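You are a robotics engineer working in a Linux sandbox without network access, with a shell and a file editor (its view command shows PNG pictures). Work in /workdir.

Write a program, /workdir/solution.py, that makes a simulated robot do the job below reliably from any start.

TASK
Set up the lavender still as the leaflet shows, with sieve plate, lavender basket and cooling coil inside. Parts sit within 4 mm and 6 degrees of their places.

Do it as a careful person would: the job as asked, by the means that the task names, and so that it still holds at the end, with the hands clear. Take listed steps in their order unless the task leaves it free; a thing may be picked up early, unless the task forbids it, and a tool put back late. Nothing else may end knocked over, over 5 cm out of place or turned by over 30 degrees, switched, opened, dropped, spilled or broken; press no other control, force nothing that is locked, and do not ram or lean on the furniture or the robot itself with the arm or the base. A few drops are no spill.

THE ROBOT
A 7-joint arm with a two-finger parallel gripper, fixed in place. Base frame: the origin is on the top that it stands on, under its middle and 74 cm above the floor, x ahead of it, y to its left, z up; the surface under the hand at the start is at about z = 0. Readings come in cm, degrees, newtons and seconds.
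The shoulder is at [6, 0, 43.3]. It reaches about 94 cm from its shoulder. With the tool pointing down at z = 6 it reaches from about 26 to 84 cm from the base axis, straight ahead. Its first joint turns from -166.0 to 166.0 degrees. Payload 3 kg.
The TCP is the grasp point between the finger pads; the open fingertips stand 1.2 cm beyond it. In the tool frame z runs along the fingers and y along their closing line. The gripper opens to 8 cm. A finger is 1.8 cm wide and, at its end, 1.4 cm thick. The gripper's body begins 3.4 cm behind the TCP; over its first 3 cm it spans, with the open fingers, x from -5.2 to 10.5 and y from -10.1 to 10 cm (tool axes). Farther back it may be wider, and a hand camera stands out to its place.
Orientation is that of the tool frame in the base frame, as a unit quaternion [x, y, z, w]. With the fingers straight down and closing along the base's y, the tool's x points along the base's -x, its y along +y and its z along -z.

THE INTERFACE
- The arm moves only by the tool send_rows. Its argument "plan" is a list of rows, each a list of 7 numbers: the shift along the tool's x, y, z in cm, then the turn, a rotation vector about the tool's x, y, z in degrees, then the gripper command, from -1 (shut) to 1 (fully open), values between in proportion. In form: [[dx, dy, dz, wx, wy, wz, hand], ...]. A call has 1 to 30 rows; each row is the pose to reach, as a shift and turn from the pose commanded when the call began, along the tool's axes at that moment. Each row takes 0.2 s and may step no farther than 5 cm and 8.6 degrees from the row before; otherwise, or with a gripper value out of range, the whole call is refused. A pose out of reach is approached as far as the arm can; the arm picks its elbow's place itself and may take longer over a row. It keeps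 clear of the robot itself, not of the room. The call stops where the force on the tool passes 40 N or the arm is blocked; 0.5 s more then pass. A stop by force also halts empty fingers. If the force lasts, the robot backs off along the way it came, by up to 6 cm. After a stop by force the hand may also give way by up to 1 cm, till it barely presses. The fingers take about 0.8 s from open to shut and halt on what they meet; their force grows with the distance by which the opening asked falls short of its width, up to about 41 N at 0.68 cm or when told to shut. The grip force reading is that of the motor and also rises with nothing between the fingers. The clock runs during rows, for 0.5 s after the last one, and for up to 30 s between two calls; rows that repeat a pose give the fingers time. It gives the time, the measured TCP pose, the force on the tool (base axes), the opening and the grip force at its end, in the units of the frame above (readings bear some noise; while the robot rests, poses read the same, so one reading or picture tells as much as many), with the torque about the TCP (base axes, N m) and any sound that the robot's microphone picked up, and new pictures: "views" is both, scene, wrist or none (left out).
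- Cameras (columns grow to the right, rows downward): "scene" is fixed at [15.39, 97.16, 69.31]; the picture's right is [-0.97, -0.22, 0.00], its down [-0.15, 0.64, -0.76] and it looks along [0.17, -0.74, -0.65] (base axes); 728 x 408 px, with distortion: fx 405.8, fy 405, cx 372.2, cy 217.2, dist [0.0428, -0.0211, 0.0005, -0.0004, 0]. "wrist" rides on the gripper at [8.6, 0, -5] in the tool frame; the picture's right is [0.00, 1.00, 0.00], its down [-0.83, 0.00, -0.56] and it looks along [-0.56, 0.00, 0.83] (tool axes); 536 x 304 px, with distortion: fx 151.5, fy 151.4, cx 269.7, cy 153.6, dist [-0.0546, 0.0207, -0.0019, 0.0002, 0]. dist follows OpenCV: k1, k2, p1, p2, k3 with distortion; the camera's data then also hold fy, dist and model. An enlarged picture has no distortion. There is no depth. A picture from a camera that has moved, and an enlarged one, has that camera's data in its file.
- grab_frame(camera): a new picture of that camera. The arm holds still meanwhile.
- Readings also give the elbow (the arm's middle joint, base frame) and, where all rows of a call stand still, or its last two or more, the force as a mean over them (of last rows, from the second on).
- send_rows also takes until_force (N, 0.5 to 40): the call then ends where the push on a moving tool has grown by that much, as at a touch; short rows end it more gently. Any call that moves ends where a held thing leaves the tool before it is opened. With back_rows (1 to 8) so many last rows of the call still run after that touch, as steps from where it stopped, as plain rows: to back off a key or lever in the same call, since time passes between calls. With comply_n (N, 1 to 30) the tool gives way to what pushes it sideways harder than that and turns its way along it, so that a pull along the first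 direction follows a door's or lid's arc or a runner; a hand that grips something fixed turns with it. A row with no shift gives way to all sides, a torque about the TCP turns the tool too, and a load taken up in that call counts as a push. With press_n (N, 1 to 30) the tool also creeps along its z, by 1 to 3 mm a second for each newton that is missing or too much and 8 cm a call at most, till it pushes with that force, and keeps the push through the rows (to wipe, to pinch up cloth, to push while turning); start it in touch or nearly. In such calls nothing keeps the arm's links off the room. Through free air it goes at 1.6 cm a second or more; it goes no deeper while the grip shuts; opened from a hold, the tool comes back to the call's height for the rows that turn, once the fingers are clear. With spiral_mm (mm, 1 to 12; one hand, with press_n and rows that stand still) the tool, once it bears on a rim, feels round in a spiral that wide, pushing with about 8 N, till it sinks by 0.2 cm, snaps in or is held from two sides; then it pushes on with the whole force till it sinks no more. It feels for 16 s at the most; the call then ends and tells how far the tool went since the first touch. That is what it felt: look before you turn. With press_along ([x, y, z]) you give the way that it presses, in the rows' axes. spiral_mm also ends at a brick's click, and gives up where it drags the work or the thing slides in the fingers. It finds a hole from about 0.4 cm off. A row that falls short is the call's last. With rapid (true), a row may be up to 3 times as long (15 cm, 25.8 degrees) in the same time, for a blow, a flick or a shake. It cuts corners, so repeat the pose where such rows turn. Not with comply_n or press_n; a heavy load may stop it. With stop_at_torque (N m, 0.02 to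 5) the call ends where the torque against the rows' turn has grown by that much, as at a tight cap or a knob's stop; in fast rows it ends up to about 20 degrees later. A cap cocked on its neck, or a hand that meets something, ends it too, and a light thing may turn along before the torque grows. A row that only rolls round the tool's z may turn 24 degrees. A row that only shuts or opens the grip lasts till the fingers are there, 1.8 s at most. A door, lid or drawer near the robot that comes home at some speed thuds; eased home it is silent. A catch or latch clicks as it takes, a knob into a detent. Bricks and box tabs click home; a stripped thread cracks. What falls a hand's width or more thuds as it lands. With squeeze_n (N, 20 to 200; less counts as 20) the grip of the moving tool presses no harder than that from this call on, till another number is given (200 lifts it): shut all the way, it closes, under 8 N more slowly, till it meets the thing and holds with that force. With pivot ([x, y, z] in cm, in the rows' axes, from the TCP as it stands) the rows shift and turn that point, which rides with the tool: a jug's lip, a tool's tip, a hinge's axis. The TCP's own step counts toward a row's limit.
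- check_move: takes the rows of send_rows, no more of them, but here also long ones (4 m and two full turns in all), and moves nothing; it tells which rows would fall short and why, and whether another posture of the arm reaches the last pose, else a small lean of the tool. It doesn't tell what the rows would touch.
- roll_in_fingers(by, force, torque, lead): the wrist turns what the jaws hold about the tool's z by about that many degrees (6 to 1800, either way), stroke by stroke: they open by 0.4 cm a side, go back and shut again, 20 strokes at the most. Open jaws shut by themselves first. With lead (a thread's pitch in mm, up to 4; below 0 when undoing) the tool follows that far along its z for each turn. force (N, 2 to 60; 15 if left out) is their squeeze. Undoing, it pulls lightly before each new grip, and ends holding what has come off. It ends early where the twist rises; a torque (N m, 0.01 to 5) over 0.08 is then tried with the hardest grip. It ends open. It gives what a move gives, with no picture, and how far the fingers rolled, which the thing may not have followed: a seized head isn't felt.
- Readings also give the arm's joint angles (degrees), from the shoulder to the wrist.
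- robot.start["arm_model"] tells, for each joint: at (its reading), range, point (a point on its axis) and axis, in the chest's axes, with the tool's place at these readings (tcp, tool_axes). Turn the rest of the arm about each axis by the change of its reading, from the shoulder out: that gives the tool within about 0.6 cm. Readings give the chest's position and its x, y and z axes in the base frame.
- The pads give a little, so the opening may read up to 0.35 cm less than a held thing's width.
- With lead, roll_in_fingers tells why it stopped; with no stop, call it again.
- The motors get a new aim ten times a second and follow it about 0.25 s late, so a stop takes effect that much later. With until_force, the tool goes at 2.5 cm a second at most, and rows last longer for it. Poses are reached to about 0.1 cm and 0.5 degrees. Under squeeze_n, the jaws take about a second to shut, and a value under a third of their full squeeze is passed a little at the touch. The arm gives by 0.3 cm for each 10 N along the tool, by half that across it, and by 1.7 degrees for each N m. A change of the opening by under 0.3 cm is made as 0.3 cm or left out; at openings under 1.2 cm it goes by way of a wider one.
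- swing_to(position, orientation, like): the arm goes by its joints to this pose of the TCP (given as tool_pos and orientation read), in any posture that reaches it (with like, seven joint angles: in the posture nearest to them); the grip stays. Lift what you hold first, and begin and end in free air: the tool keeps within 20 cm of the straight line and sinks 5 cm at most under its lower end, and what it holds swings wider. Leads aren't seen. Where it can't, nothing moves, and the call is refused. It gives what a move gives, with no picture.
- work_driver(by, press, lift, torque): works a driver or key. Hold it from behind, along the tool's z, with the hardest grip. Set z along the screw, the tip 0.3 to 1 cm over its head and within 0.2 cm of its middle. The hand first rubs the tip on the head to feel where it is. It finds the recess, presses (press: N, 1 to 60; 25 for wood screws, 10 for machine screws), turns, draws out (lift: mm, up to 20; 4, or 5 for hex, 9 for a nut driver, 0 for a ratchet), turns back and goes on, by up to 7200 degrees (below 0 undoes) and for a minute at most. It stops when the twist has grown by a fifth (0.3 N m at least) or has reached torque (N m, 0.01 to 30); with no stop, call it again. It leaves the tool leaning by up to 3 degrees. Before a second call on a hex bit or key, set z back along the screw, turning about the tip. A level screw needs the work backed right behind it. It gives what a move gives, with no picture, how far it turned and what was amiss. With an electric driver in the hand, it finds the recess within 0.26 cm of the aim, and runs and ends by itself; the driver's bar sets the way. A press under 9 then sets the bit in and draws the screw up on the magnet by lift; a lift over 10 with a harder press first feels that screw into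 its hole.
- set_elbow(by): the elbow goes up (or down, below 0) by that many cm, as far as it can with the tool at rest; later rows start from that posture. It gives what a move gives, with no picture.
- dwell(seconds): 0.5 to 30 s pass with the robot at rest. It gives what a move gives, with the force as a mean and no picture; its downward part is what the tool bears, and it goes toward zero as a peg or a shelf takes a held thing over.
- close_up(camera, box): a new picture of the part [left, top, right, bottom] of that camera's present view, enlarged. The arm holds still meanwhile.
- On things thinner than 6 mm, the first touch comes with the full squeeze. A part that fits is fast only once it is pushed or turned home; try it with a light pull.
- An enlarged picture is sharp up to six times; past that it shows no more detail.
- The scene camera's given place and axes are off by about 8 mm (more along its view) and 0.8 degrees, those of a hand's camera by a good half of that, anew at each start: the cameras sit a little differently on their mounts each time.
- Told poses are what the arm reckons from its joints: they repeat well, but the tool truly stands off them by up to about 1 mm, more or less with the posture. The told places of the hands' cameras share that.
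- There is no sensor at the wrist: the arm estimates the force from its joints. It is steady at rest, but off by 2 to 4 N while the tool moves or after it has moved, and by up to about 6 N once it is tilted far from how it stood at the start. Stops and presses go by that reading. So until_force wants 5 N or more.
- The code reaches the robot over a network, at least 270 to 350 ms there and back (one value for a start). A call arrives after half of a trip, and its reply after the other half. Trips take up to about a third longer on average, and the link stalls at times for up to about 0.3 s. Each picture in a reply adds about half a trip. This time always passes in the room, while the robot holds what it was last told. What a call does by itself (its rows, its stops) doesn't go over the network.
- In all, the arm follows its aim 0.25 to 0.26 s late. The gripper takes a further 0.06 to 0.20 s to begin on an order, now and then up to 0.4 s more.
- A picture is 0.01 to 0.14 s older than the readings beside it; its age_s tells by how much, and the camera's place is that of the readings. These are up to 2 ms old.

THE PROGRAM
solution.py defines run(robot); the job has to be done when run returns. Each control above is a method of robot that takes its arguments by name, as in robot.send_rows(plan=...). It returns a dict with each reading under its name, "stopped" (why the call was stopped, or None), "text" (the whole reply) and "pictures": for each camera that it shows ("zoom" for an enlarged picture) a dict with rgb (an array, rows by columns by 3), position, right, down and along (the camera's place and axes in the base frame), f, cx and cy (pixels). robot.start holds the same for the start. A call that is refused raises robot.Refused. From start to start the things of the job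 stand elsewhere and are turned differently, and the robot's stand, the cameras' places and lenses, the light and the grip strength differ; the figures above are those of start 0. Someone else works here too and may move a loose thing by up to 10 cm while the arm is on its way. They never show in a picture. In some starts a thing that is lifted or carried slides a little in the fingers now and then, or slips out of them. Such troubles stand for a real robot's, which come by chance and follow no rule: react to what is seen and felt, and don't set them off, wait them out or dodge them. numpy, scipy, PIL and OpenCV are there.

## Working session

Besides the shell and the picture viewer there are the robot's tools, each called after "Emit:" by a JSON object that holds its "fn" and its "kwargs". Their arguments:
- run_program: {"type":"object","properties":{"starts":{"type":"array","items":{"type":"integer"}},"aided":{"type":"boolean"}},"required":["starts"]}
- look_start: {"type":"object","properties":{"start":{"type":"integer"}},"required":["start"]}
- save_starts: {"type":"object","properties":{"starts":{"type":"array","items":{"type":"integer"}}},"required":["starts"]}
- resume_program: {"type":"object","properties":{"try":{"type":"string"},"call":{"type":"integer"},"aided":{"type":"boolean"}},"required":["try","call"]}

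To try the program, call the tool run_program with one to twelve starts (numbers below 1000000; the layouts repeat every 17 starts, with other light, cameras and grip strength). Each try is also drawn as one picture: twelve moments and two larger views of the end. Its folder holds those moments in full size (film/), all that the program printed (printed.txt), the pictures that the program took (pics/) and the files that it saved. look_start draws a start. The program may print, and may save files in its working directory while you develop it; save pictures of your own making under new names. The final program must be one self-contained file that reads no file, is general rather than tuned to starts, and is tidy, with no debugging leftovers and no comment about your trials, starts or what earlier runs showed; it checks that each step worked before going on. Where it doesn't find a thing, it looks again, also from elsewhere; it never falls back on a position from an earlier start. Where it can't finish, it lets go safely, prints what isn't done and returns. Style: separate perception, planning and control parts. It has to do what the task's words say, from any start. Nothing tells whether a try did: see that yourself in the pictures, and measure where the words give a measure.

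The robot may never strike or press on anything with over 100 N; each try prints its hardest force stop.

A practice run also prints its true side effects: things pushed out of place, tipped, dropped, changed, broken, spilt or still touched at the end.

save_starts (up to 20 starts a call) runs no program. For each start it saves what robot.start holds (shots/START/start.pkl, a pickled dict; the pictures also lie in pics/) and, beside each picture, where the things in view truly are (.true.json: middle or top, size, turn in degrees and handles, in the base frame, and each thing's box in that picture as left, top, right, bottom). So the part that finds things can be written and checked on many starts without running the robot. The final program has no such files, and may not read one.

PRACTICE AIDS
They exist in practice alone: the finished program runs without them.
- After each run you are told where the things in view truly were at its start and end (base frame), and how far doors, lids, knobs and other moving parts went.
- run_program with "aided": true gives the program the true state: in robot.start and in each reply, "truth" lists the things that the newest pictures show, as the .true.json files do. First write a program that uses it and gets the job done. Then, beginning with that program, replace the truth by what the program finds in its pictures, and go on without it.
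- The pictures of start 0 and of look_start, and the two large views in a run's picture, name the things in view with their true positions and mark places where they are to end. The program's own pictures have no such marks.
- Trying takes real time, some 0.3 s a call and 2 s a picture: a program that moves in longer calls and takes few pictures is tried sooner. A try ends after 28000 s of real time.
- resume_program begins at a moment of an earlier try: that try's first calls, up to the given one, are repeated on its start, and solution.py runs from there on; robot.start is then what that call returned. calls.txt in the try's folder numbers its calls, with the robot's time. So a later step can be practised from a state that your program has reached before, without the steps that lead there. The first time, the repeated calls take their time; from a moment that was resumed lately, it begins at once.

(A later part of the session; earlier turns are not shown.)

```bash
cd /workdir && cat dev/head.py src/a_math.py src/b_kin.py src/c_shapes.py src/d_things.py
```

```text
import functools
import heapq
import itertools
import math
from collections import namedtuple

import cv2
import numpy as np
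from scipy.spatial import cKDTree
from scipy.spatial.transform import Rotation

# ======================================================================
# Frames and small helpers (cm, degrees, newtons)
# ======================================================================

UP = np.array([0.0, 0.0, 1.0])


def unit(v):
    v = np.asarray(v, float)
    return v / np.maximum(np.linalg.norm(v, axis=-1, keepdims=True), 1e-12)


def wrap(angle, period=360.0):
    return (angle + period / 2) % period - period / 2


def heading(v):
    return math.degrees(math.atan2(v[1], v[0]))


def level(angle):
    """The horizontal unit vector with this heading."""
    a = math.radians(angle)
    return np.array([math.cos(a), math.sin(a), 0.0])


def frame(position=(0, 0, 0), rotation=None):
    T = np.eye(4)
    T[:3, 3] = position
    if rotation is not None:
        T[:3, :3] = rotation
    return T


def rotation_of(vector):
    """Rotation matrix of a rotation vector in degrees."""
    return cv2.Rodrigues(np.radians(np.asarray(vector, float)))[0]


def vector_of(rotation):
    return Rotation.from_matrix(rotation).as_rotvec(degrees=True)


def turn(x=0.0, y=0.0, z=0.0):
    return frame(rotation=rotation_of((x, y, z)))


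def shift(x=0.0, y=0.0, z=0.0):
    return frame((x, y, z))


def inverse(T):
    return frame(-T[:3, :3].T @ T[:3, 3], T[:3, :3].T)


def apply(T, points):
    return np.asarray(points) @ T[:3, :3].T + T[:3, 3]


def moved(T, offset):
    return frame(T[:3, 3] + offset, T[:3, :3])


def swing(a, b):
    """The smallest rotation that takes direction a to direction b."""
    a, b = unit(a), unit(b)
    axis = np.cross(a, b)
    if np.linalg.norm(axis) < 1e-9:
        axis = np.cross(a, np.eye(3)[np.argmin(np.abs(a))])
    return rotation_of(unit(axis) * angle_between(a, b))


def angle_between(a, b):
    return math.degrees(math.atan2(np.linalg.norm(np.cross(a, b)), np.dot(a, b)))


def gap(A, B):
    """Distance and angle between two poses."""
    cosine = (np.trace(A[:3, :3].T @ B[:3, :3]) - 1) / 2
    return np.linalg.norm(A[:3, 3] - B[:3, 3]), math.degrees(math.acos(np.clip(cosine, -1, 1)))


def between(A, B, share):
    vector = vector_of(A[:3, :3].T @ B[:3, :3])
    return frame(A[:3, 3] + share * (B[:3, 3] - A[:3, 3]), A[:3, :3] @ rotation_of(share * vector))


def tool_down(position, yaw=0.0, tilt=0.0):
    """A tool pose whose camera faces `yaw`; a positive tilt swings the fingers that way."""
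    return frame(position) @ turn(z=yaw) @ turn(y=180.0 - tilt)


# ======================================================================
# The arm's kinematics
# ======================================================================

class Kinematics:
    """Forward and inverse kinematics of the seven joints, in the angles that the robot reads out."""

    UPPER_ARM, ELBOW_OFFSET, FOREARM, WRIST_OFFSET, WRIST_TO_TCP = 31.6, 8.25, 38.4, 8.8, 20.7

    def __init__(self, start):
        model = start["arm_model"]
        self.shoulder = np.array(model["point"][0]) + np.array(start["chest position"])
        self.low, self.high = np.array(model["range"], float).T

    def frames(self, joints):
        """The frames after each joint and the tool's frame: [..., 8, 4, 4]."""
        joints = np.radians(np.asarray(joints, float))
        steps = (((0, 0, 0), 2, 1), ((0, 0, 0), 1, 1), ((0, 0, self.UPPER_ARM), 2, 1),
                 ((self.ELBOW_OFFSET, 0, 0), 1, 1), ((-self.ELBOW_OFFSET, 0, self.FOREARM), 2, 1),
                 ((0, 0, 0), 1, 1), ((-self.WRIST_OFFSET, 0, 0), 2, 1))
        T = frame(self.shoulder)
        result = []
        for k, (offset, axis, _) in enumerate(steps):
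            link = np.broadcast_to(frame(offset), joints.shape[:-1] + (4, 4)).copy()
            i, j = (axis + 1) % 3, (axis + 2) % 3
            link[..., i, i] = link[..., j, j] = np.cos(joints[..., k])
            link[..., j, i] = np.sin(joints[..., k])
            link[..., i, j] = -link[..., j, i]
            T = T @ link
            result.append(T)
        result.append(T @ shift(z=self.WRIST_TO_TCP))
        return np.stack(result, axis=-3)

    def tool(self, joints):
        return self.frames(joints)[..., 7, :, :]

    def solutions(self, poses, last):
        """Four solutions for each tool pose and angle of the last joint, [poses, 4 * angles, 7]; NaN where none is."""
        x, y, z, tcp = np.repeat(np.asarray(poses)[:, :3], len(last), axis=0).transpose(2, 0, 1)
        q7 = np.radians(np.tile(last, len(poses)))
        x6 = np.cos(q7)[:, None] * x - np.sin(q7)[:, None] * y
        y6 = np.cross(z, x6)
        wrist = tcp - self.WRIST_TO_TCP * z + self.WRIST_OFFSET * x6 - self.shoulder
        span = np.linalg.norm(wrist, axis=1)
        a, upper, fore = self.ELBOW_OFFSET, self.UPPER_ARM, self.FOREARM
        l1, l2 = math.hypot(a, upper), math.hypot(a, fore)
        with np.errstate(invalid="ignore"):
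            q4 = np.arccos((span ** 2 - l1 ** 2 - l2 ** 2) / (2 * l1 * l2)) + math.atan2(a, upper) + math.atan2(a, fore)
            along = fore + upper * np.cos(q4) + a * np.sin(q4)
            across = -a - upper * np.sin(q4) + a * np.cos(q4)
            wz, wx = np.sum(wrist * z, axis=1), np.sum(wrist * x6, axis=1)
            spread = np.arccos(along / np.hypot(wz, wx))
        found = []
        for side in (1, -1):
            q6 = np.arctan2(-wx, wz) + side * spread
            z5 = np.cos(q6)[:, None] * z - np.sin(q6)[:, None] * x6
            x4 = (wrist - along[:, None] * z5) / across[:, None]
            y4 = np.cross(z5, x4)
            q5 = np.arctan2(-np.sum(y6 * x4, axis=1), np.sum(y6 * y4, axis=1))
            z3 = np.cos(q4)[:, None] * z5 - np.sin(q4)[:, None] * x4
            for lean in (1, -1):
                q1 = np.arctan2(lean * z3[:, 1], lean * z3[:, 0])
                q2 = lean * np.arccos(np.clip(z3[:, 2], -1, 1))
                y2 = np.stack([-np.sin(q1), np.cos(q1), 0 * q1], axis=1)
                q3 = np.arctan2(-np.sum(y4 * np.cross(y2, z3), axis=1), np.sum(y4 * y2, axis=1))
                found.append(np.stack([q1, q2, q3, q4, q5, q6, q7], axis=1).reshape(len(poses), -1, 7))
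        q = np.degrees(np.concatenate(found, axis=1))
        q[..., 5] = wrap(q[..., 5] - 73) + 73
        return q

    def postures(self, T, last=None):
        """The postures that reach the tool pose T, at these angles of the last joint or all along its range."""
        q = self.solutions([T], np.arange(self.low[6], self.high[6], 2.0) if last is None else last)[0]
        return q[self.margin(q) >= 0]

    def least_costs(self, poses, cost):
        """For each pose, roughly the least `cost(postures)`; infinite where it is out of reach."""
        q = self.solutions(poses, np.arange(self.low[6], self.high[6], 4.0))
        with np.errstate(invalid="ignore"):
            untwist = q[..., 2] * np.clip(1.3 - np.abs(q[..., 1]) / 12, 0, 1)
            q[..., 0], q[..., 2] = wrap(q[..., 0] + untwist), q[..., 2] - untwist
            return np.where(self.margin(q) >= 0, cost(q), np.inf).min(axis=1)

    def best(self, T, cost):
        """The posture at T for which `cost(postures)` is least, or None."""
        found = self.postures(T)
        if not len(found):
            return None
        seeds = found[np.argsort(cost(found))[:3], 6]
        upright = found[np.argmin(np.abs(found[:, 1])), 6]
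        found = self.postures(T, np.add.outer([*seeds, upright], np.linspace(-2, 2, 21)).ravel())
        return found[np.argmin(cost(found))]

    def strain(self, joints):
        """A cost for twisted postures and for joints near their ends."""
        slack = np.minimum(joints - self.low, self.high - joints)
        tight = np.maximum(1 - slack / (25, 20, 25, 12, 25, 20, 20), 0)
        return 6 * np.sum(tight ** 2, axis=-1) + (joints[..., 2] / 45) ** 2 + (joints[..., 4] / 110) ** 2

    def margin(self, joints):
        """How far the joint nearest to one of its ends is from it."""
        return np.minimum(joints - self.low, self.high - joints).min(axis=-1)


# ======================================================================
# Shapes: they give their edges, stop rays and tell distances
# ======================================================================

TABLE, COPPER, BRASS, STEEL, WHITE, IRON, PURPLE, BLUE, WOOD, CLAY, GLASS, PRINT, HAND = range(13)


class Lathe:
    """A turned shape. The outline runs out along the bottom, up the outside and down the inside,
    as (radius, height) pairs; a material among them holds from the next pair on."""

    def __init__(self, *outline, at=None, rims=True):
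        corners, materials, material = [], [], None
        for item in outline:
            if isinstance(item, tuple):
                corners.append(item)
                materials.append(material)
            else:
                material = item
        self.at = np.eye(4) if at is None else at
        self.rims = rims
        self.start = np.array(corners, float)
        self.step = np.roll(self.start, -1, axis=0) - self.start
        self.materials = np.array(materials)
        real = self.start[:, 0] + np.abs(self.step[:, 0]) > 0
        self.start, self.step, self.materials = self.start[real], self.step[real], self.materials[real]
        self.length = np.linalg.norm(self.step, axis=1)
        self.normal = self.step[:, ::-1] * [1, -1] / self.length[:, None]
        radii, heights = np.array(corners, float).T
        self.middle = apply(self.at, [0, 0, (heights.min() + heights.max()) / 2])
        self.reach = math.hypot(radii.max(), np.ptp(heights) / 2)
        self.corners = np.concatenate([np.outer(radii, level(a)) + np.outer(heights, UP) for a in range(0, 360, 15)])

    def edges(self, eye, spacing):
        """Points on the rims and the outline as seen from `eye`, their tangents, and directions off the surface."""
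        out, bearing = math.hypot(eye[0], eye[1]), math.atan2(eye[1], eye[0])
        rows = []
        for k, ((r, z), normal) in enumerate(zip(self.start, self.normal)):
            if self.rims and r > 0:
                a = np.linspace(0, 2 * np.pi, max(8, int(2 * np.pi * r / spacing)), endpoint=False)
                sight = np.stack([out * np.cos(a - bearing) - r, np.full(len(a), eye[2] - z)], axis=1)
                before = self.normal[k - 1]
                faces, faced = sight @ normal > 0, sight @ before > 0
                marked = normal @ before < 0.88 or self.materials[k] != self.materials[k - 1]
                convex = self.step[k] @ before < 0
                a = a[(faces & faced & marked) | ((faces != faced) & convex)]
                rows.append(self._ring(a, (r, z), None, unit(normal + before)))
            if normal[0] > 0.05 and out > 1e-6:
                cosine = (r - normal[1] * (eye[2] - z) / normal[0]) / out
                count = int(self.length[k] / spacing + 0.5)
                if abs(cosine) < 1 and count:
                    line = self.start[k] + np.outer((np.arange(count) + 0.5) / count, self.step[k])
                    for side in (-1, 1):
                        a = np.full(count, bearing + side * math.acos(cosine))
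                        rows.append(self._ring(a, line.T, unit(self.step[k]), normal))
        return np.concatenate(rows) if rows else np.zeros((0, 3, 3))

    @staticmethod
    def _ring(a, place, direction, off):
        def spun(rz):
            return np.stack([rz[0] * np.cos(a), rz[0] * np.sin(a), rz[1] + 0 * a], axis=1)
        tangent = np.stack([-np.sin(a), np.cos(a), 0 * a], axis=1) if direction is None else spun(direction)
        return np.stack([spun(place), tangent, spun(off)], axis=1)

    def cast(self, origins, rays):
        """Where each ray first meets the shape, in ray lengths, and the material there."""
        (r0, z0), (dr, dz) = self.start.T, self.step.T
        a = np.sum(rays[:, :2] ** 2, axis=1)[:, None]
        b = np.sum(rays[:, :2] * origins[:, :2], axis=1)[:, None]
        c = np.sum(origins[:, :2] ** 2, axis=1)[:, None]
        height = origins[:, 2:] - z0
        l0, l1 = dr * height + dz * r0, dr * rays[:, 2:]
        best = np.full(l0.shape, np.inf)
        with np.errstate(invalid="ignore", divide="ignore"):
            root = np.abs(dz) * np.sqrt(dz ** 2 * (b * b - a * c) + a * l0 ** 2 - 2 * b * l0 * l1 + c * l1 ** 2 + 1e-12)
            square, half = dz ** 2 * a - l1 ** 2, l0 * l1 - dz ** 2 * b
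            for t in ((half + root) / square, (half - root) / square):
                r, z = np.sqrt(np.abs(a * t * t + 2 * b * t + c)) - r0, height + t * rays[:, 2:]
                share = (r * dr + z * dz) / self.length ** 2
                hit = (t > 0) & (t < best) & (share >= 0) & (share <= 1) & (np.abs(r * dz - z * dr) < 1e-3)
                best = np.where(hit, t, best)
        first = best.argmin(axis=1)
        return best[np.arange(len(best)), first], self.materials[first]

    def distance(self, points):
        """Distance from the surface, negative within the material."""
        r = np.hypot(points[:, 0], points[:, 1])[:, None] - self.start[:, 0]
        z = points[:, 2:] - self.start[:, 1]
        dr, dz = self.step.T
        share = np.clip((r * dr + z * dz) / self.length ** 2, 0, 1)
        distance = np.hypot(r - share * dr, z - share * dz).min(axis=1)
        crossings = ((z < 0) != (z < dz)) & ((r * dz - z * dr) * dz < 0)
        return np.where(crossings.sum(axis=1) % 2 == 1, -distance, distance)

    def surface(self, spacing):
        rings = []
        for start, step, length in zip(self.start, self.step, self.length):
            count = math.ceil(length / spacing)
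            for r, z in start + np.outer(np.arange(count) / count, step):
                a = np.linspace(0, 2 * np.pi, math.ceil(2 * np.pi * r / spacing) + 1, endpoint=False)
                rings.append(np.stack([r * np.cos(a), r * np.sin(a), z + 0 * a], axis=1))
        return np.concatenate(rings)


def tube(material, radius, a, b):
    length = np.linalg.norm(np.subtract(b, a))
    return Lathe(material, (0, 0), (radius, 0), (radius, length), (0, length),
                 at=frame(a, swing(UP, np.subtract(b, a))), rims=False)


class Box:
    def __init__(self, material, x, y, z, at=None):
        low, high = np.sort([x, y, z], axis=1).T
        self.materials, self.half = np.array([material]), (high - low) / 2
        self.at = (np.eye(4) if at is None else at) @ frame((low + high) / 2)
        self.middle, self.reach = self.at[:3, 3], np.linalg.norm(self.half)
        self.corners = self.half * list(itertools.product((-1, 1), repeat=3))

    def edges(self, eye, spacing):
        rows = []
        for k in range(3):
            count = max(1, int(2 * self.half[k] / spacing))
            along = np.eye(3)[k]
            for signs in ((1, 1), (1, -1), (-1, 1), (-1, -1)):
                off = np.insert(np.array(signs, float), k, 0)
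                line = off * self.half + np.outer((np.arange(count) + 0.5) / count * 2 - 1, along * self.half)
< truncated lines 334-369 >
...e.at), eye), spacing) @ shape.at[:3, :3].T
            found[:, 0] += shape.at[:3, 3]
            rows.append(found)
        points, tangents, off = np.concatenate(rows).transpose(1, 0, 2)
        lifted = points + 0.02 * off
        seen = self.cast(lifted, eye - lifted)[0] > 1
        return points[seen], tangents[seen]

    def cast(self, origins, rays):
        origins = np.broadcast_to(origins, rays.shape)
        first, material = np.full(len(rays), np.inf), np.full(len(rays), -1)
        directions = unit(rays)
        for shape in self.shapes:
            offset = shape.middle - origins
            aside = np.sum(offset ** 2, axis=1) - np.sum(offset * directions, axis=1) ** 2
            near = np.flatnonzero(aside < shape.reach ** 2)
            if len(near):
                t, what = shape.cast(apply(inverse(shape.at), origins[near]), rays[near] @ shape.at[:3, :3])
                closer = t < first[near]
                first[near[closer]], material[near[closer]] = t[closer], what[closer]
        return first, material

    def distance(self, points):
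        return functools.reduce(np.minimum, (s.distance(apply(inverse(s.at), points)) for s in self.shapes))

    def surface(self, spacing):
        if spacing not in self._surfaces:
            self._surfaces[spacing] = np.concatenate([apply(s.at, s.surface(spacing)) for s in self.shapes])
        return self._surfaces[spacing]


class Field:
    """A body's distances, tabled on a grid that reaches `beyond` it."""

    def __init__(self, body, cell, beyond=3.0):
        self.low, self.cell = (body.bounds[0] - beyond)[:, None].astype(np.float32), cell
        x, y, z = (np.arange(low - beyond, high + beyond + cell, cell) for low, high in zip(*body.bounds))
        self.values = np.array([body.distance(np.stack(np.meshgrid([a], y, z, indexing="ij"), axis=-1).reshape(-1, 3))
                                for a in x], np.float32).ravel()
        self.last = np.array([[len(x) - 1], [len(y) - 1], [len(z) - 1]], np.float32)
        self.strides = np.array([len(y) * len(z), len(z), 1], np.float32)

    def nearest(self, columns):
        """The least distance of the points, which are the columns of an array."""
        cells = np.minimum(np.maximum(np.rint((columns - self.low) / self.cell), 0), self.last)
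        return float(self.values.take((self.strides @ cells).astype(np.int32)).min(initial=np.inf))
# ======================================================================
# What is known beforehand: the robot's own shape and the shapes of the things
# ======================================================================

FINGERTIP, PAD_HALF_WIDTH, FULL_OPENING = 1.2, 0.9, 8.0
LENS = np.array([8.6, 0.0, -5.0])
CLEAR_SIGHT = unit([-0.4, 0.0, 0.92])  # a line of sight from the lens that passes well clear of the fingers

PALM = Body(
    Box(HAND, (-1.85, 1.85), (-10.2, 10.2), (-3.4, -5.0)),
    Box(HAND, (-2.25, 2.25), (-10.4, 10.4), (-5.0, -7.0)),
    Box(HAND, (-2.8, 2.8), (-10.4, 10.4), (-7.0, -10.0)),
    Box(HAND, (-3.5, 3.5), (-10.0, 10.0), (-10.0, -15.0)),
    Box(HAND, (-5.3, -2.0), (-2.1, 2.1), (-4.3, -8.5)),
    Box(HAND, (-1.4, 1.4), (-1.4, 1.4), (-1.4, 1.4), at=shift(9.0, 0, -6.6) @ turn(y=-34)),
    Box(HAND, (0, 6.5), (-0.7, 0.7), (-0.7, 0.7), at=shift(2.5, 0, -9.6) @ turn(y=-23)),
    tube(HAND, 4.8, (0, 0, -10.5), (0, 0, -18)),
)


@functools.lru_cache(maxsize=None)
def fingers_at(opening):
    """The fingers in the tool's frame when they are this far apart."""
    boxes = []
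    for side in (0, 180):
        at = turn(z=side) @ shift(y=opening / 2)
        boxes += [Box(HAND, (-0.9, 0.9), (0, 1.45), (-0.7, FINGERTIP), at=at),
                  Box(HAND, (-1.0, 1.0), (-0.55, 0), (-2.2, 0), at=at @ shift(0, 1.45, -0.6) @ turn(x=33)),
                  Box(HAND, (-1.05, 1.05), (1.1, 2.65), (-3.4, -2.2), at=at)]
    return Body(*boxes)


PLINTH = Body(Box(IRON, (-20, 15), (-12.8, 22), (7, 10)), tube(IRON, 12.0, (0, 0, 0), (0, 0, 7)),
              tube(IRON, 3.5, (-16, 17.5, 10), (-16, 17.5, 100)), tube(HAND, 8.0, (5, 0, 10), (5, 0, 46)))


class Hold:
    """A stretch of a part, from `low` to `high` along the z of `at`, that the pads can squeeze along its y."""

    def __init__(self, width, low, high, at=None, cost=0.0):
        self.width, self.low, self.high, self.cost = width, low, high, cost
        self.at = np.eye(4) if at is None else at


class Kind:
    """A kind of thing. `period` is the turn after which it looks the same (0: round); `bulk` is the room it takes.

    A part goes `depth` deep into its `seat`, a pose in the frame of the thing that it stands `on`.
    `weight` is its centre of mass, `rests` are the tilts in which it can lie on the table, and
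    `stowed` is its pose on the parts board, if that has a hole for it."""

    def __init__(self, name, body, period=0, bulk=None, on=None, seat=None, depth=0.0, holds=(), weight=0.0, rests=(),
                 stowed=None):
        self.name, self.body, self.period, self.bulk = name, body, period, bulk or body
        self.on, self.seat, self.depth, self.holds, self.rests, self.stowed = on, seat, depth, holds, rests, stowed
        self.weight = np.array([0.0, 0.0, weight]) if np.isscalar(weight) else np.array(weight, float)
        self.foot = np.linalg.norm(body.corners[body.corners[:, 2] < 0.01, :2], axis=1).max(initial=0)

    def points(self):
        return self.bulk.surface(0.6 if self.on else 0.9 if self.bulk.reach < 25 else 2.5)

    def colours(self):
        """The materials by which it stands out from the table."""
        shapes = self.body.shapes if self.on else self.body.shapes[:1]
        materials = {material for shape in shapes for material in shape.materials}
        return list(materials - {STEEL, WHITE, IRON} or materials)

    def spins(self, pose):
        """All the poses in which it looks as it does in this one."""
        return [pose @ turn(z=a) for a in range(0, 360, self.period or 10)]

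    def spun(self, pose, near):
        """Of all the poses in which it looks as it does in `pose`, the one most like `near`."""
        relative = pose[:3, :3].T @ near[:3, :3]
        angle = math.degrees(math.atan2(relative[1, 0] - relative[0, 1], relative[0, 0] + relative[1, 1]))
        return pose @ turn(z=round(angle / self.period) * self.period if self.period else angle)

    def attitudes(self, tilt, step):
        """Its poses on the table at this tilt and at headings `step` apart, with its middle over the origin."""
        pose = turn(x=tilt)
        middle = apply(pose, self.body.middle)
        pose = moved(pose, [-middle[0], -middle[1], -apply(pose, self.body.corners)[:, 2].min()])
        return [turn(z=yaw) @ pose for yaw in np.arange(0, (self.period or 1) if tilt % 180 == 0 else 360, step)]


BOILER_X, COOLER_X, BOARD_TOP, POST_ANGLES = -7.0, 9.0, 2.1, (90, 210, 330)
NECK_SPAN = COOLER_X - BOILER_X
SOCKETS = (0, 0, 7.0), (0, 0, 14.0)  # the mouths for the swan neck, on the dome and on the coil


def station(x, spread, shoulder, bore):
    """Three posts with pins round a brass ring."""
    z = BOARD_TOP
    posts = [Lathe(IRON, (0, z), (0.45, z), (0.45, shoulder), (0.23, shoulder), (0.23, shoulder + 1.2),
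                   (0.12, shoulder + 1.45), (0, shoulder + 1.45), at=frame(level(a) * spread + [x, 0, 0]))
             for a in POST_ANGLES]
    return [Lathe(BRASS, (bore, z), (bore + 0.3, z), (bore + 0.3, z + 0.8), (bore, z + 0.8), at=shift(x)), *posts]


def ring_kind(name, inner, outer, spread, seat):
    lugs = [Lathe(IRON, (0.4, 0), (0.75, 0), (0.75, 1), (0.25, 1), (0.25, 0.2), at=frame(level(a) * spread))
            for a in POST_ANGLES]
    body = Body(Lathe(IRON, (inner, 0), (outer, 0), (outer, 1), (inner + 0.2, 1), (inner, 0.8)), *lugs)
    holds = [Hold(outer - inner, 0, 1, turn(z=aside) @ shift(y=-(inner + outer) / 2) @ turn(z=flip), abs(aside) / 100)
             for aside in (0, -14, 14, -28, 28) for flip in (0, 180)]
    return Kind(name, body, 120, on="stand", seat=seat, depth=1.45, holds=holds, weight=0.5)


def swan_neck_body():
    bends = [(0, 0, 7.4), (5.05, 0, 7.85), (11.05, 0, 7.05), (15.5, 0, 5.6), (NECK_SPAN, 0, 3.8), (NECK_SPAN, 0, 1.8)]
    return Body(
        Lathe(BRASS, (0, 3.8), (0.42, 3.8), (0.55, 3.95), (0.55, 5.2), (1, 5.2), (1, 5.55), COPPER, (0.88, 5.55),
              BRASS, (0.88, 8.6), (0.88, 10.1), (0.52, 10.1), (0.35, 9.9), (0.35, 8), (0, 8)),
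        Lathe(BRASS, (0, 0), (0.42, 0), (0.55, 0.15), (0.55, 1.4), (1, 1.4), (1, 1.8), (0, 1.8), at=shift(NECK_SPAN)),
        *[tube(COPPER, 0.64, a, b) for a, b in zip(bends, bends[1:])])


STAND = Kind("stand", Body(Box(WOOD, (-17, 17), (-8.5, 8.5), (0, BOARD_TOP)),
                           *station(BOILER_X, 5.8, 8.0, 2.7), *station(COOLER_X, 4.6, 12.0, 2.4)), 360)

# The parts, in the order of the leaflet.
PARTS = (
    Kind("spirit burner",
         Body(Lathe(BRASS, (0, 0), (2.3, 0), (2.5, 0.2), (2.5, 2.2), STEEL, (0.6, 3), (0.6, 3.8), WHITE, (0.3, 3.8),
                    (0.3, 4.4), (0.2, 4.5), (0, 4.5))),
         on="stand", seat=shift(BOILER_X, 0, BOARD_TOP), depth=0.8, weight=1.4, rests=(90, 130),
         holds=[Hold(5.0, 0.4, 2.2), Hold(1.2, 3.0, 3.8)]),
    ring_kind("large ring", 4.0, 5.2, 5.8, shift(BOILER_X, 0, 8.0)),
    Kind("boiler",
         Body(Lathe(COPPER, (0, 0), (3.55, 0), (3.9, 0.45), (3.9, 0.8), (4.68, 0.8), (4.68, 1.2), (5, 2.2), (5, 3.4),
                    (4.3, 4.8), (2.9, 5.8), BRASS, (2.9, 6.2), (2.9, 7.8), (2.68, 7.8), COPPER, (2.6, 7.68), (2.6, 6.2),
                    (2, 6.2), (2, 5.8), (3, 4), (3, 0.5), (0, 0.5))),
         on="large ring", seat=shift(z=0.12), depth=0.8, weight=3.3, rests=(90, 115, 180),
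         holds=[Hold(5.8, 5.8, 7.8)]),
    Kind("sieve plate",
         Body(Lathe(STEEL, (0, 0), (2.5, 0), (2.5, 0.18), (0.6, 0.18), (0.6, 2.3), (0.5, 2.4), (0, 2.4))),
         on="boiler", seat=shift(z=6.2), depth=1.6, weight=0.5, rests=(132,), holds=[Hold(1.2, 0.2, 2.4)]),
    Kind("short column",
         Body(Lathe(BRASS, (2.3, 0), (2.4, 0), (2.53, 0.15), (2.53, 1), (2.88, 1), COPPER, (2.87, 1.9), (2.85, 7.5),
                    (2.64, 7.5), (2.56, 7.35), (2.56, 1.95), (1.9, 1.95), (1.9, 1.6), (2.3, 1.6))),
         on="boiler", seat=shift(z=6.8), depth=1.0, weight=3.5, rests=(90, 180), holds=[Hold(5.7, 2.0, 7.5)]),
    Kind("lavender basket",
         Body(Lathe(PURPLE, (0, 0), (2.22, 0), STEEL, (2.22, 3.85), (2.35, 3.85), (2.35, 4), PURPLE, (2.24, 4),
                    STEEL, (0.6, 4), (0.6, 7), (0.5, 7.1), (0, 7.1))),
         on="short column", seat=shift(z=1.95), depth=5.55, weight=2.4, rests=(90,),
         holds=[Hold(1.2, 4.0, 7.1), Hold(4.6, 0.2, 4.0, cost=3)]),
    Kind("onion dome",
         Body(Lathe(BRASS, (2.25, 0), (2.36, 0), (2.48, 0.15), (2.48, 1), (2.85, 1), COPPER, (2.85, 1.3), (3.4, 1.9),
                    (3.57, 2.65), (3.4, 3.5), (2.72, 4.3), BRASS, (1.09, 5.2), (1.09, 7), (0.82, 7), COPPER,
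                    (0.63, 6.78), (0.63, 4.5), (2.25, 3))),
         on="short column", seat=shift(z=6.5), depth=1.0, weight=2.9, rests=(65, 123),
         holds=[Hold(2.15, 5.2, 7.0), Hold(7.1, 1.9, 3.5, cost=4)]),
    Kind("blue flask",
         Body(Lathe(BLUE, (0, 0), (2, 0), (2.2, 0.2), (2.2, 2.2), (1.15, 3.6), (1.15, 5.2), (0.9, 5.2), (0.8, 5.05),
                    (0.8, 3.4), (0, 3.4))),
         on="stand", seat=shift(COOLER_X, 0, BOARD_TOP), depth=0.8, weight=1.9, rests=(90, 109, 180),
         holds=[Hold(2.3, 3.6, 5.2), Hold(4.4, 0.2, 2.2, cost=3)]),
    Kind("funnel",
         Body(Lathe(WHITE, (0.39, 0), (0.63, 0), (0.75, 0.12), (0.75, 1.4), (1.2, 1.4), (2, 2.6), (2, 3.6), (1.68, 3.6),
                    (1.68, 2.65), (0.39, 1.6))),
         on="blue flask", seat=shift(z=3.8), depth=1.4, weight=2.2, rests=(62, 90, 180), stowed=shift(8, -7, 0.6),
         holds=[Hold(4.0, 2.6, 3.6), Hold(1.5, 0.1, 1.4, cost=3)]),
    ring_kind("small ring", 2.55, 4.0, 4.6, shift(COOLER_X, 0, 12.0)),
    Kind("tall cooler",
         Body(Lathe(COPPER, (0.42, 0), (2.25, 0), (2.45, 0.25), (2.45, 0.8), (2.86, 0.8), BRASS, (2.86, 2.72),
                    COPPER, (2.86, 2.88), BRASS, (2.86, 7.85), COPPER, (2.86, 8), (2.86, 10), (2.66, 10), (2.57, 9.85),
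                    (2.57, 1.3), (1.33, 1.2), (0.42, 0.6))),
         on="small ring", seat=shift(z=0.2), depth=0.8, weight=4.3, rests=(90, 180), holds=[Hold(5.72, 1.0, 10.0)]),
    Kind("cooling coil",
         Body(Lathe(COPPER, (0, 0), (0.25, 0), (0.35, 0.1), BRASS, (0.35, 2.1), (1.17, 2.6), (1.17, 2.95), (0, 2.95)),
              tube(COPPER, 1.9, (0, 0, 3.6), (0, 0, 9.7)),
              Lathe(BRASS, (0, 11), (2.5, 11), (2.5, 11.3), (1.09, 11.3), (1.09, 14), (0.82, 14), (0.63, 13.78),
                    (0.63, 12), (0, 12))),
         on="tall cooler", seat=shift(z=-1.5), depth=11.5, weight=8.0, rests=(86,), stowed=shift(1, -7),
         holds=[Hold(2.15, 11.4, 14.0), Hold(3.9, 5.0, 9.7, cost=3)]),
    Kind("swan neck", swan_neck_body(), 360, on="onion dome", seat=shift(z=1.8), depth=1.4, weight=(6.9, 0, 6.2),
         rests=(90, -90), stowed=shift(z=0.6),
         holds=[Hold(1.28, -0.9, 0.9, shift(7.0, 0, 7.6) @ turn(x=roll) @ turn(z=flip), abs(roll) / 25)
                for flip in (0, 180) for roll in (0, -30, 30, -60, 60, -90, 90)]),
    Kind("thermometer",
         Body(Lathe(STEEL, (0, 0), (0.18, 0), (0.3, 0.1), (0.3, 1.5), (1.67, 1.5), (1.67, 2.7), WHITE, (1.62, 2.8),
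                    (0, 2.8))),
         on="swan neck", seat=shift(z=8.6), depth=1.5, weight=2.1, rests=(45, 90, 180), stowed=shift(15, -7, 0.5),
         holds=[Hold(3.33, 1.5, 2.8)]),
)

# What else stands on the table. The wall is behind the leaflet.
PARTS_BOARD = Kind("parts board", Body(Box(WOOD, (-2.5, 18.5), (-9.5, 2.5), (0, 2)),
                                       Box(WOOD, (-2, 2), (-2, 2), (2, 5.8))), 360)
HOLE_DEPTH = 2.0
SHEET = Box(PRINT, (-21.1, 21.1), (0, 0.2), (0, 30.3), at=shift(0, -9.6, 0.2) @ turn(x=-29.5))
LEAFLET = Kind("leaflet", Body(SHEET), 360, bulk=Body(SHEET, Box(WHITE, (-21.1, 21.1), (-5, 9.7), (0, 8))))
WALL = Kind("wall", Body(Box(TABLE, (-30, 110), (9.5, 9.6), (0, 70))), 360)
PLANT = Kind("lavender plant",
             Body(Lathe(CLAY, (0, 0), (4, 0), (5.3, 8), (5.45, 10.3), (4.9, 10.3), IRON, (4.3, 8.2), (0, 8.2))),
             bulk=Body(Lathe(CLAY, (0, 0), (4, 0), (5.6, 10), (9.3, 14), (9.3, 23), (7.5, 27), (7, 32.5), (0, 32.5))))
PHIAL = Kind("oil phial", Body(Lathe(GLASS, (0, 0), (1.7, 0), WHITE, (1.7, 1.3), GLASS, (1.7, 4.3), (1.7, 4.8),
                                     (0.9, 6.3), IRON, (0.9, 6.55), (0.9, 8), (0, 8))))


class Thing:
    """A thing of some kind; its pose is None while it is unknown."""

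    def __init__(self, kind, pose=None):
        self.kind, self.name, self.pose, self.seated = kind, kind.name, pose, False

    @property
    def middle(self):
        return apply(self.pose, self.kind.body.middle)
```

```bash
cd /workdir && sed -n 125,175p src/c_shapes.py; cat src/e_fit.py
```

```text
                off = np.insert(np.array(signs, float), k, 0)
                line = off * self.half + np.outer((np.arange(count) + 0.5) / count * 2 - 1, along * self.half)
                if np.any((eye - line[0]) * off > 0):
                    rows.append(np.stack([line, along + 0 * line, unit(off) + 0 * line], axis=1))
        return np.concatenate(rows) if rows else np.zeros((0, 3, 3))

    def cast(self, origins, rays):
        with np.errstate(divide="ignore", invalid="ignore"):
            a, b = (-self.half - origins) / rays, (self.half - origins) / rays
        enter, leave = np.minimum(a, b).max(axis=1), np.maximum(a, b).min(axis=1)
        return np.where((enter < leave) & (leave > 0), np.maximum(enter, 0), np.inf), self.materials.repeat(len(rays))

    def distance(self, points):
        beyond = np.abs(points) - self.half
        return np.linalg.norm(np.maximum(beyond, 0), axis=1) + np.minimum(beyond.max(axis=1), 0)

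    def surface(self, spacing):
        axes = [np.linspace(-h, h, math.ceil(2 * h / spacing) + 1) for h in self.half]
        faces = [np.meshgrid(*[axis[[0, -1]] if k == flat else axis for k, axis in enumerate(axes)]) for flat in range(3)]
        return np.concatenate([np.stack(face, axis=-1).reshape(-1, 3) for face in faces])


class Body:
    """Shapes that are fixed to each other."""

    def __init__(self, *shapes):
        self.shapes = shapes
        self._surfaces = {}
        self.corners = np.concatenate([apply(s.at, s.corners) for s in shapes])
        self.bounds = self.corners.min(axis=0), self.corners.max(axis=0)
        self.middle = (self.bounds[0] + self.bounds[1]) / 2
        self.reach = np.linalg.norm(self.corners - self.middle, axis=1).max()

    def edges(self, eye, spacing):
        """The edge points that the body itself does not hide from `eye`, and their tangents."""
        rows = []
        for shape in self.shapes:
            found = shape.edges(apply(inverse(shape.at), eye), spacing) @ shape.at[:3, :3].T
            found[:, 0] += shape.at[:3, 3]
            rows.append(found)
        points, tangents, off = np.concatenate(rows).transpose(1, 0, 2)
        lifted = points + 0.02 * off
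        seen = self.cast(lifted, eye - lifted)[0] > 1
        return points[seen], tangents[seen]

    def cast(self, origins, rays):
        origins = np.broadcast_to(origins, rays.shape)
        first, material = np.full(len(rays), np.inf), np.full(len(rays), -1)
        directions = unit(rays)
        for shape in self.shapes:
            offset = shape.middle - origins
# ======================================================================
# Perception: fitting shapes to the edges in pictures
# ======================================================================

EDGE_CONTRAST = 22.0
EDGE_DIRECTIONS = 8
TABLE_GREY = 175.0

# The ranges of hue, saturation and brightness in which the materials show, once the table is a neutral grey.
ANY_HUE = (-99, 999)
COLOURS = {
    TABLE: (ANY_HUE, (-1, 0.12), (0.35, 0.9)), COPPER: ((-8, 30), (0.35, 2), (0.08, 2)),
    BRASS: ((24, 55), (0.22, 2), (0.2, 2)), STEEL: (ANY_HUE, (-1, 0.16), (0.3, 2)),
    WHITE: (ANY_HUE, (-1, 0.12), (0.4, 2)), IRON: (ANY_HUE, (-1, 0.4), (-1, 0.46)),
    PURPLE: ((243, 280), (0.12, 2), (0.15, 2)), BLUE: ((212, 236), (0.35, 2), (0.15, 2)),
    WOOD: ((28, 45), (0.15, 0.6), (0.5, 2)), CLAY: ((12, 23), (0.4, 0.68), (0.2, 2)),
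    GLASS: ((8, 27), (0.35, 2), (0.12, 0.6)), PRINT: (ANY_HUE, (-1, 0.1), (0.72, 2)),
}


class View:
    """An undistorted picture. `optics` holds the colour balance and the error of the camera's mount."""

    def __init__(self, picture, optics, tool, opening):
        self.rgb, self.optics = np.asarray(picture["rgb"]), optics
        u, _, v = np.linalg.svd(np.array([picture["right"], picture["down"], picture["along"]], float).T)
        self.told = frame(picture["position"], u @ v)
        self.f, self.centre = float(picture["f"]), np.array([picture["cx"], picture["cy"]], float)
        self.size = np.array(self.rgb.shape[1::-1])
        self.tool, self.fingers = tool, fingers_at(round(opening, 1))
        self._layers = {}

    @property
    def camera(self):
        return self.told @ self.optics.mount

    def image(self):
        return cv2.GaussianBlur((self.rgb * self.optics.gain).astype(np.float32), (0, 0), 0.8)

    def tensor(self):
        """How strongly the colour changes along x and y: the sums xx, xy and yy."""
        dx, dy = (cv2.Sobel(self.image, cv2.CV_32F, *order) / 4 for order in ((1, 0), (0, 1)))
        scale = (0.5 + self.image.mean(axis=2) / 255) ** 2
        return [np.sum(a * b, axis=2) / scale for a, b in ((dx, dx), (dx, dy), (dy, dy))]

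    def likeness(self):
        """For each material, how much each pixel looks like it."""
        hue, saturation, brightness = cv2.split(cv2.cvtColor(self.image / 255, cv2.COLOR_RGB2HSV))
        channels = (((hue + 40) % 360 - 40, 5), (saturation, 0.07), (brightness, 0.1))
        layers = np.ones((len(COLOURS),) + hue.shape, np.float32)
        for material, ranges in COLOURS.items():
            for (channel, soft), (low, high) in zip(channels, ranges):
                layers[material] *= np.clip(1 + np.minimum(channel - low, high - channel) / soft, 0, 1)
        busy = (self.tensor[0] + self.tensor[2] > EDGE_CONTRAST ** 2).astype(np.float32)
        layers[PRINT] = np.prod([np.minimum(3 * cv2.blur(x, (31, 31)), 1) for x in (layers[PRINT], busy)], axis=0)
        return (layers * 255).astype(np.uint8)

    def layers(self, slack):
        """The likenesses, followed by maps of the edges that lie within `slack` pixels, one for each direction."""
        if slack not in self._layers:
            xx, xy, yy = self.tensor
            across = [np.sqrt(np.abs(xx * c * c + 2 * xy * c * s + yy * s * s))
                      for c, s, _ in map(level, np.arange(EDGE_DIRECTIONS) * 180 / EDGE_DIRECTIONS)]
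            disc = cv2.getStructuringElement(cv2.MORPH_ELLIPSE, (2 * slack + 1,) * 2)
            excess = [np.maximum(g - across[k - EDGE_DIRECTIONS // 2], 0) for k, g in enumerate(across)]
            edges = [cv2.dilate((255 * g / (g + EDGE_CONTRAST)).astype(np.uint8), disc) for g in excess]
            self._layers[slack] = np.concatenate([self.likeness, edges])
        return self._layers[slack]

    def uncovered(self, screens):
        """A mask of the pixels, within the border, that the (body, pose) pairs cover with boards at most."""
        mask = np.zeros(self.rgb.shape[:2], np.uint8)
        mask[1:-1, 1:-1] = 1
        for body, pose in screens:
            for shape in body.shapes:
                seen = apply(inverse(self.camera) @ pose @ shape.at, shape.corners)
                if seen[:, 2].min() > 0.5 and WOOD not in shape.materials:
                    cv2.fillConvexPoly(mask, cv2.convexHull(self.project(seen).round().astype(np.int32)), 0)
        return mask

    def project(self, seen):
        """Pixels of points that are given in the camera's frame."""
        return self.f * seen[..., :2] / np.maximum(seen[..., 2:], 0.1) + self.centre

    def pixels(self, points):
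        return self.project(apply(inverse(self.camera), points))

    def scale_at(self, point):
        """Pixels to a centimetre."""
        return self.f / np.linalg.norm(self.camera[:3, 3] - point)

    def within(self, pixels, border=0):
        return np.all((pixels >= border) & (pixels <= self.size - 1 - border), axis=-1)

    def rays(self, pixels):
        flat = (np.asarray(pixels, float) - self.centre) / self.f
        return np.concatenate([flat, np.ones(flat.shape[:-1] + (1,))], axis=-1) @ self.camera[:3, :3].T

    def sample(self, pixels):
        """Interpolated colours at a two-dimensional array of pixels."""
        return cv2.remap(self.image, pixels.astype(np.float32), None, cv2.INTER_LINEAR, borderMode=cv2.BORDER_REPLICATE)

    def shows(self, point, reach=0.0):
        """Whether the picture takes in some of the ball round this point."""
        seen = apply(inverse(self.camera), point)
        return seen[2] > 1 and bool(self.within(self.project(seen), -self.f * reach / seen[2]))


def unhidden(points, lens, screens):
    """Which of the points none of the (body, pose) pairs hides from the lens."""
    clear = np.ones(len(points), bool)
    for body, pose in screens:
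        own, eye = apply(inverse(pose), points[clear]), apply(inverse(pose), lens)
        clear[clear] = body.cast(own + 0.03 * unit(eye - own), eye - own)[0] > 1
    return clear


class Outline:
    """The edges that a body would show in a view; `screens` are (body, pose) pairs that may hide them."""

    def __init__(self, view, camera, body, pose, screens=(), spacing=4.0):
        self.view = view
        eye = apply(inverse(pose), camera[:3, 3])
        step = spacing * max(np.linalg.norm(eye - body.middle) - body.reach / 3, 3.0) / view.f
        points, tangents = body.edges(eye, step)
        relative = inverse(camera) @ pose
        seen = apply(relative, points)
        keep = np.flatnonzero((seen[:, 2] > 1) & view.within(view.project(seen), 3))
        keep = keep[unhidden(apply(pose, points[keep]), camera[:3, 3], screens)]
        self.points, self.whole = points[keep], len(points)
        self.pixels = view.project(seen[keep])
        along = view.project(apply(relative, self.points + 0.01 * tangents[keep])) - self.pixels
        self.normals = unit(along)[:, ::-1] * [1, -1]

    def profiles(self, span):
        """The strength of the picture's edges across the outline, from -span to span pixels."""
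        across = np.arange(-span - 1, span + 2)[None, :, None] * self.normals[:, None]
        along = self.normals[:, None, ::-1] * [1.5, -1.5]
        strip = sum(self.view.sample(self.pixels[:, None] + across + k * along) for k in (-1, 0, 1)) / 3
        change = np.linalg.norm(strip[:, 2:] - strip[:, :-2], axis=2)
        return change / (0.5 + strip[:, 1:-1].mean(axis=2) / 255)

    def match(self, span):
        """Find the picture's edge beside each point; sets `offsets`, `targets` and `weights`."""
        self.offsets, self.weights = np.zeros(len(self.points)), np.zeros(len(self.points))
        if len(self.points):
            strength = self.profiles(span + 1)
            left, mid, right = strength[:, :-2], strength[:, 1:-1], strength[:, 2:]
            steps = np.arange(-span, span + 1)
            merit = np.where((mid >= left) & (mid > right), mid / (mid + EDGE_CONTRAST), 0)
            best = np.arange(len(mid)), np.argmax(merit * np.exp(-(steps / (1.2 * span)) ** 2), axis=1)
            curve = np.minimum(left[best] - 2 * mid[best] + right[best], -1e-6)
            self.offsets = steps[best[1]] + np.clip(0.5 * (left[best] - right[best]) / curve, -0.5, 0.5)
            self.weights = np.clip(2 * merit[best] - 0.3, 0, 1)
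        self.targets = self.pixels + self.offsets[:, None] * self.normals
        return self

    def misses(self, relative):
        """How far the points lie from their edges if the body stands at `relative` to the camera."""
        return np.sum((self.view.project(apply(relative, self.points)) - self.targets) * self.normals, axis=1)

    def support(self, tolerance=1.3):
        """For each point, how well an edge of the picture bears it out."""
        return np.minimum(self.weights * 2, 1) * (np.abs(self.offsets) < tolerance)


def fit_edges(sightings, slack, spans=(10, 6, 4, 3, 2), spacing=4.0):
    """Adjust parameters, which start at zero, until outlines lie on their pictures' edges.

    `sightings(parameters)` lists (view, camera pose, body, body pose, screens); `slack` tells how far
    each parameter is expected to be off. Gives the parameters and the last outlines."""
    slack = np.asarray(slack, float)
    values = np.zeros(len(slack))

    def outlines_at(span):
        return [Outline(*sighting, spacing=spacing).match(span) for sighting in sightings(values)]

    for span in spans:
        outlines = outlines_at(span)

        def misses(trial):
            return np.concatenate([o.misses(inverse(s[1]) @ s[3]) for o, s in zip(outlines, sightings(trial))])

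        miss = misses(values)
        slopes = np.stack([(misses(values + step) - miss) / 1e-3 for step in np.eye(len(slack)) * 1e-3], axis=1)
        trust = np.concatenate([o.weights for o in outlines]) / 4
        change = np.zeros(len(slack))
        for scale in np.geomspace(span, max(span / 5, 0.5), 6):
            weights = trust / (1 + ((miss + slopes @ change) / scale) ** 2) ** 2
            normal = slopes.T @ (slopes * weights[:, None]) + np.diag(slack ** -2)
            change = -np.linalg.solve(normal, slopes.T @ (weights * miss) + values / slack ** 2)
        values = values + change
    return values, outlines_at(2)


def nudged(pose, values, about=(0, 0, 0)):
    """The pose shifted and turned, along the outer axes, about one of its own points."""
    pivot = apply(pose, about)
    return frame(pivot + values[:3], rotation_of(values[3:6])) @ frame(-pivot) @ pose


def support_of(outlines):
    """The share of the outlines that the pictures bear out; it is less where little of the body is in view."""
    support = np.concatenate([o.support() for o in outlines])
    return float(support.sum() / (len(support) + 0.2 * max(o.whole for o in outlines) + 1))
```

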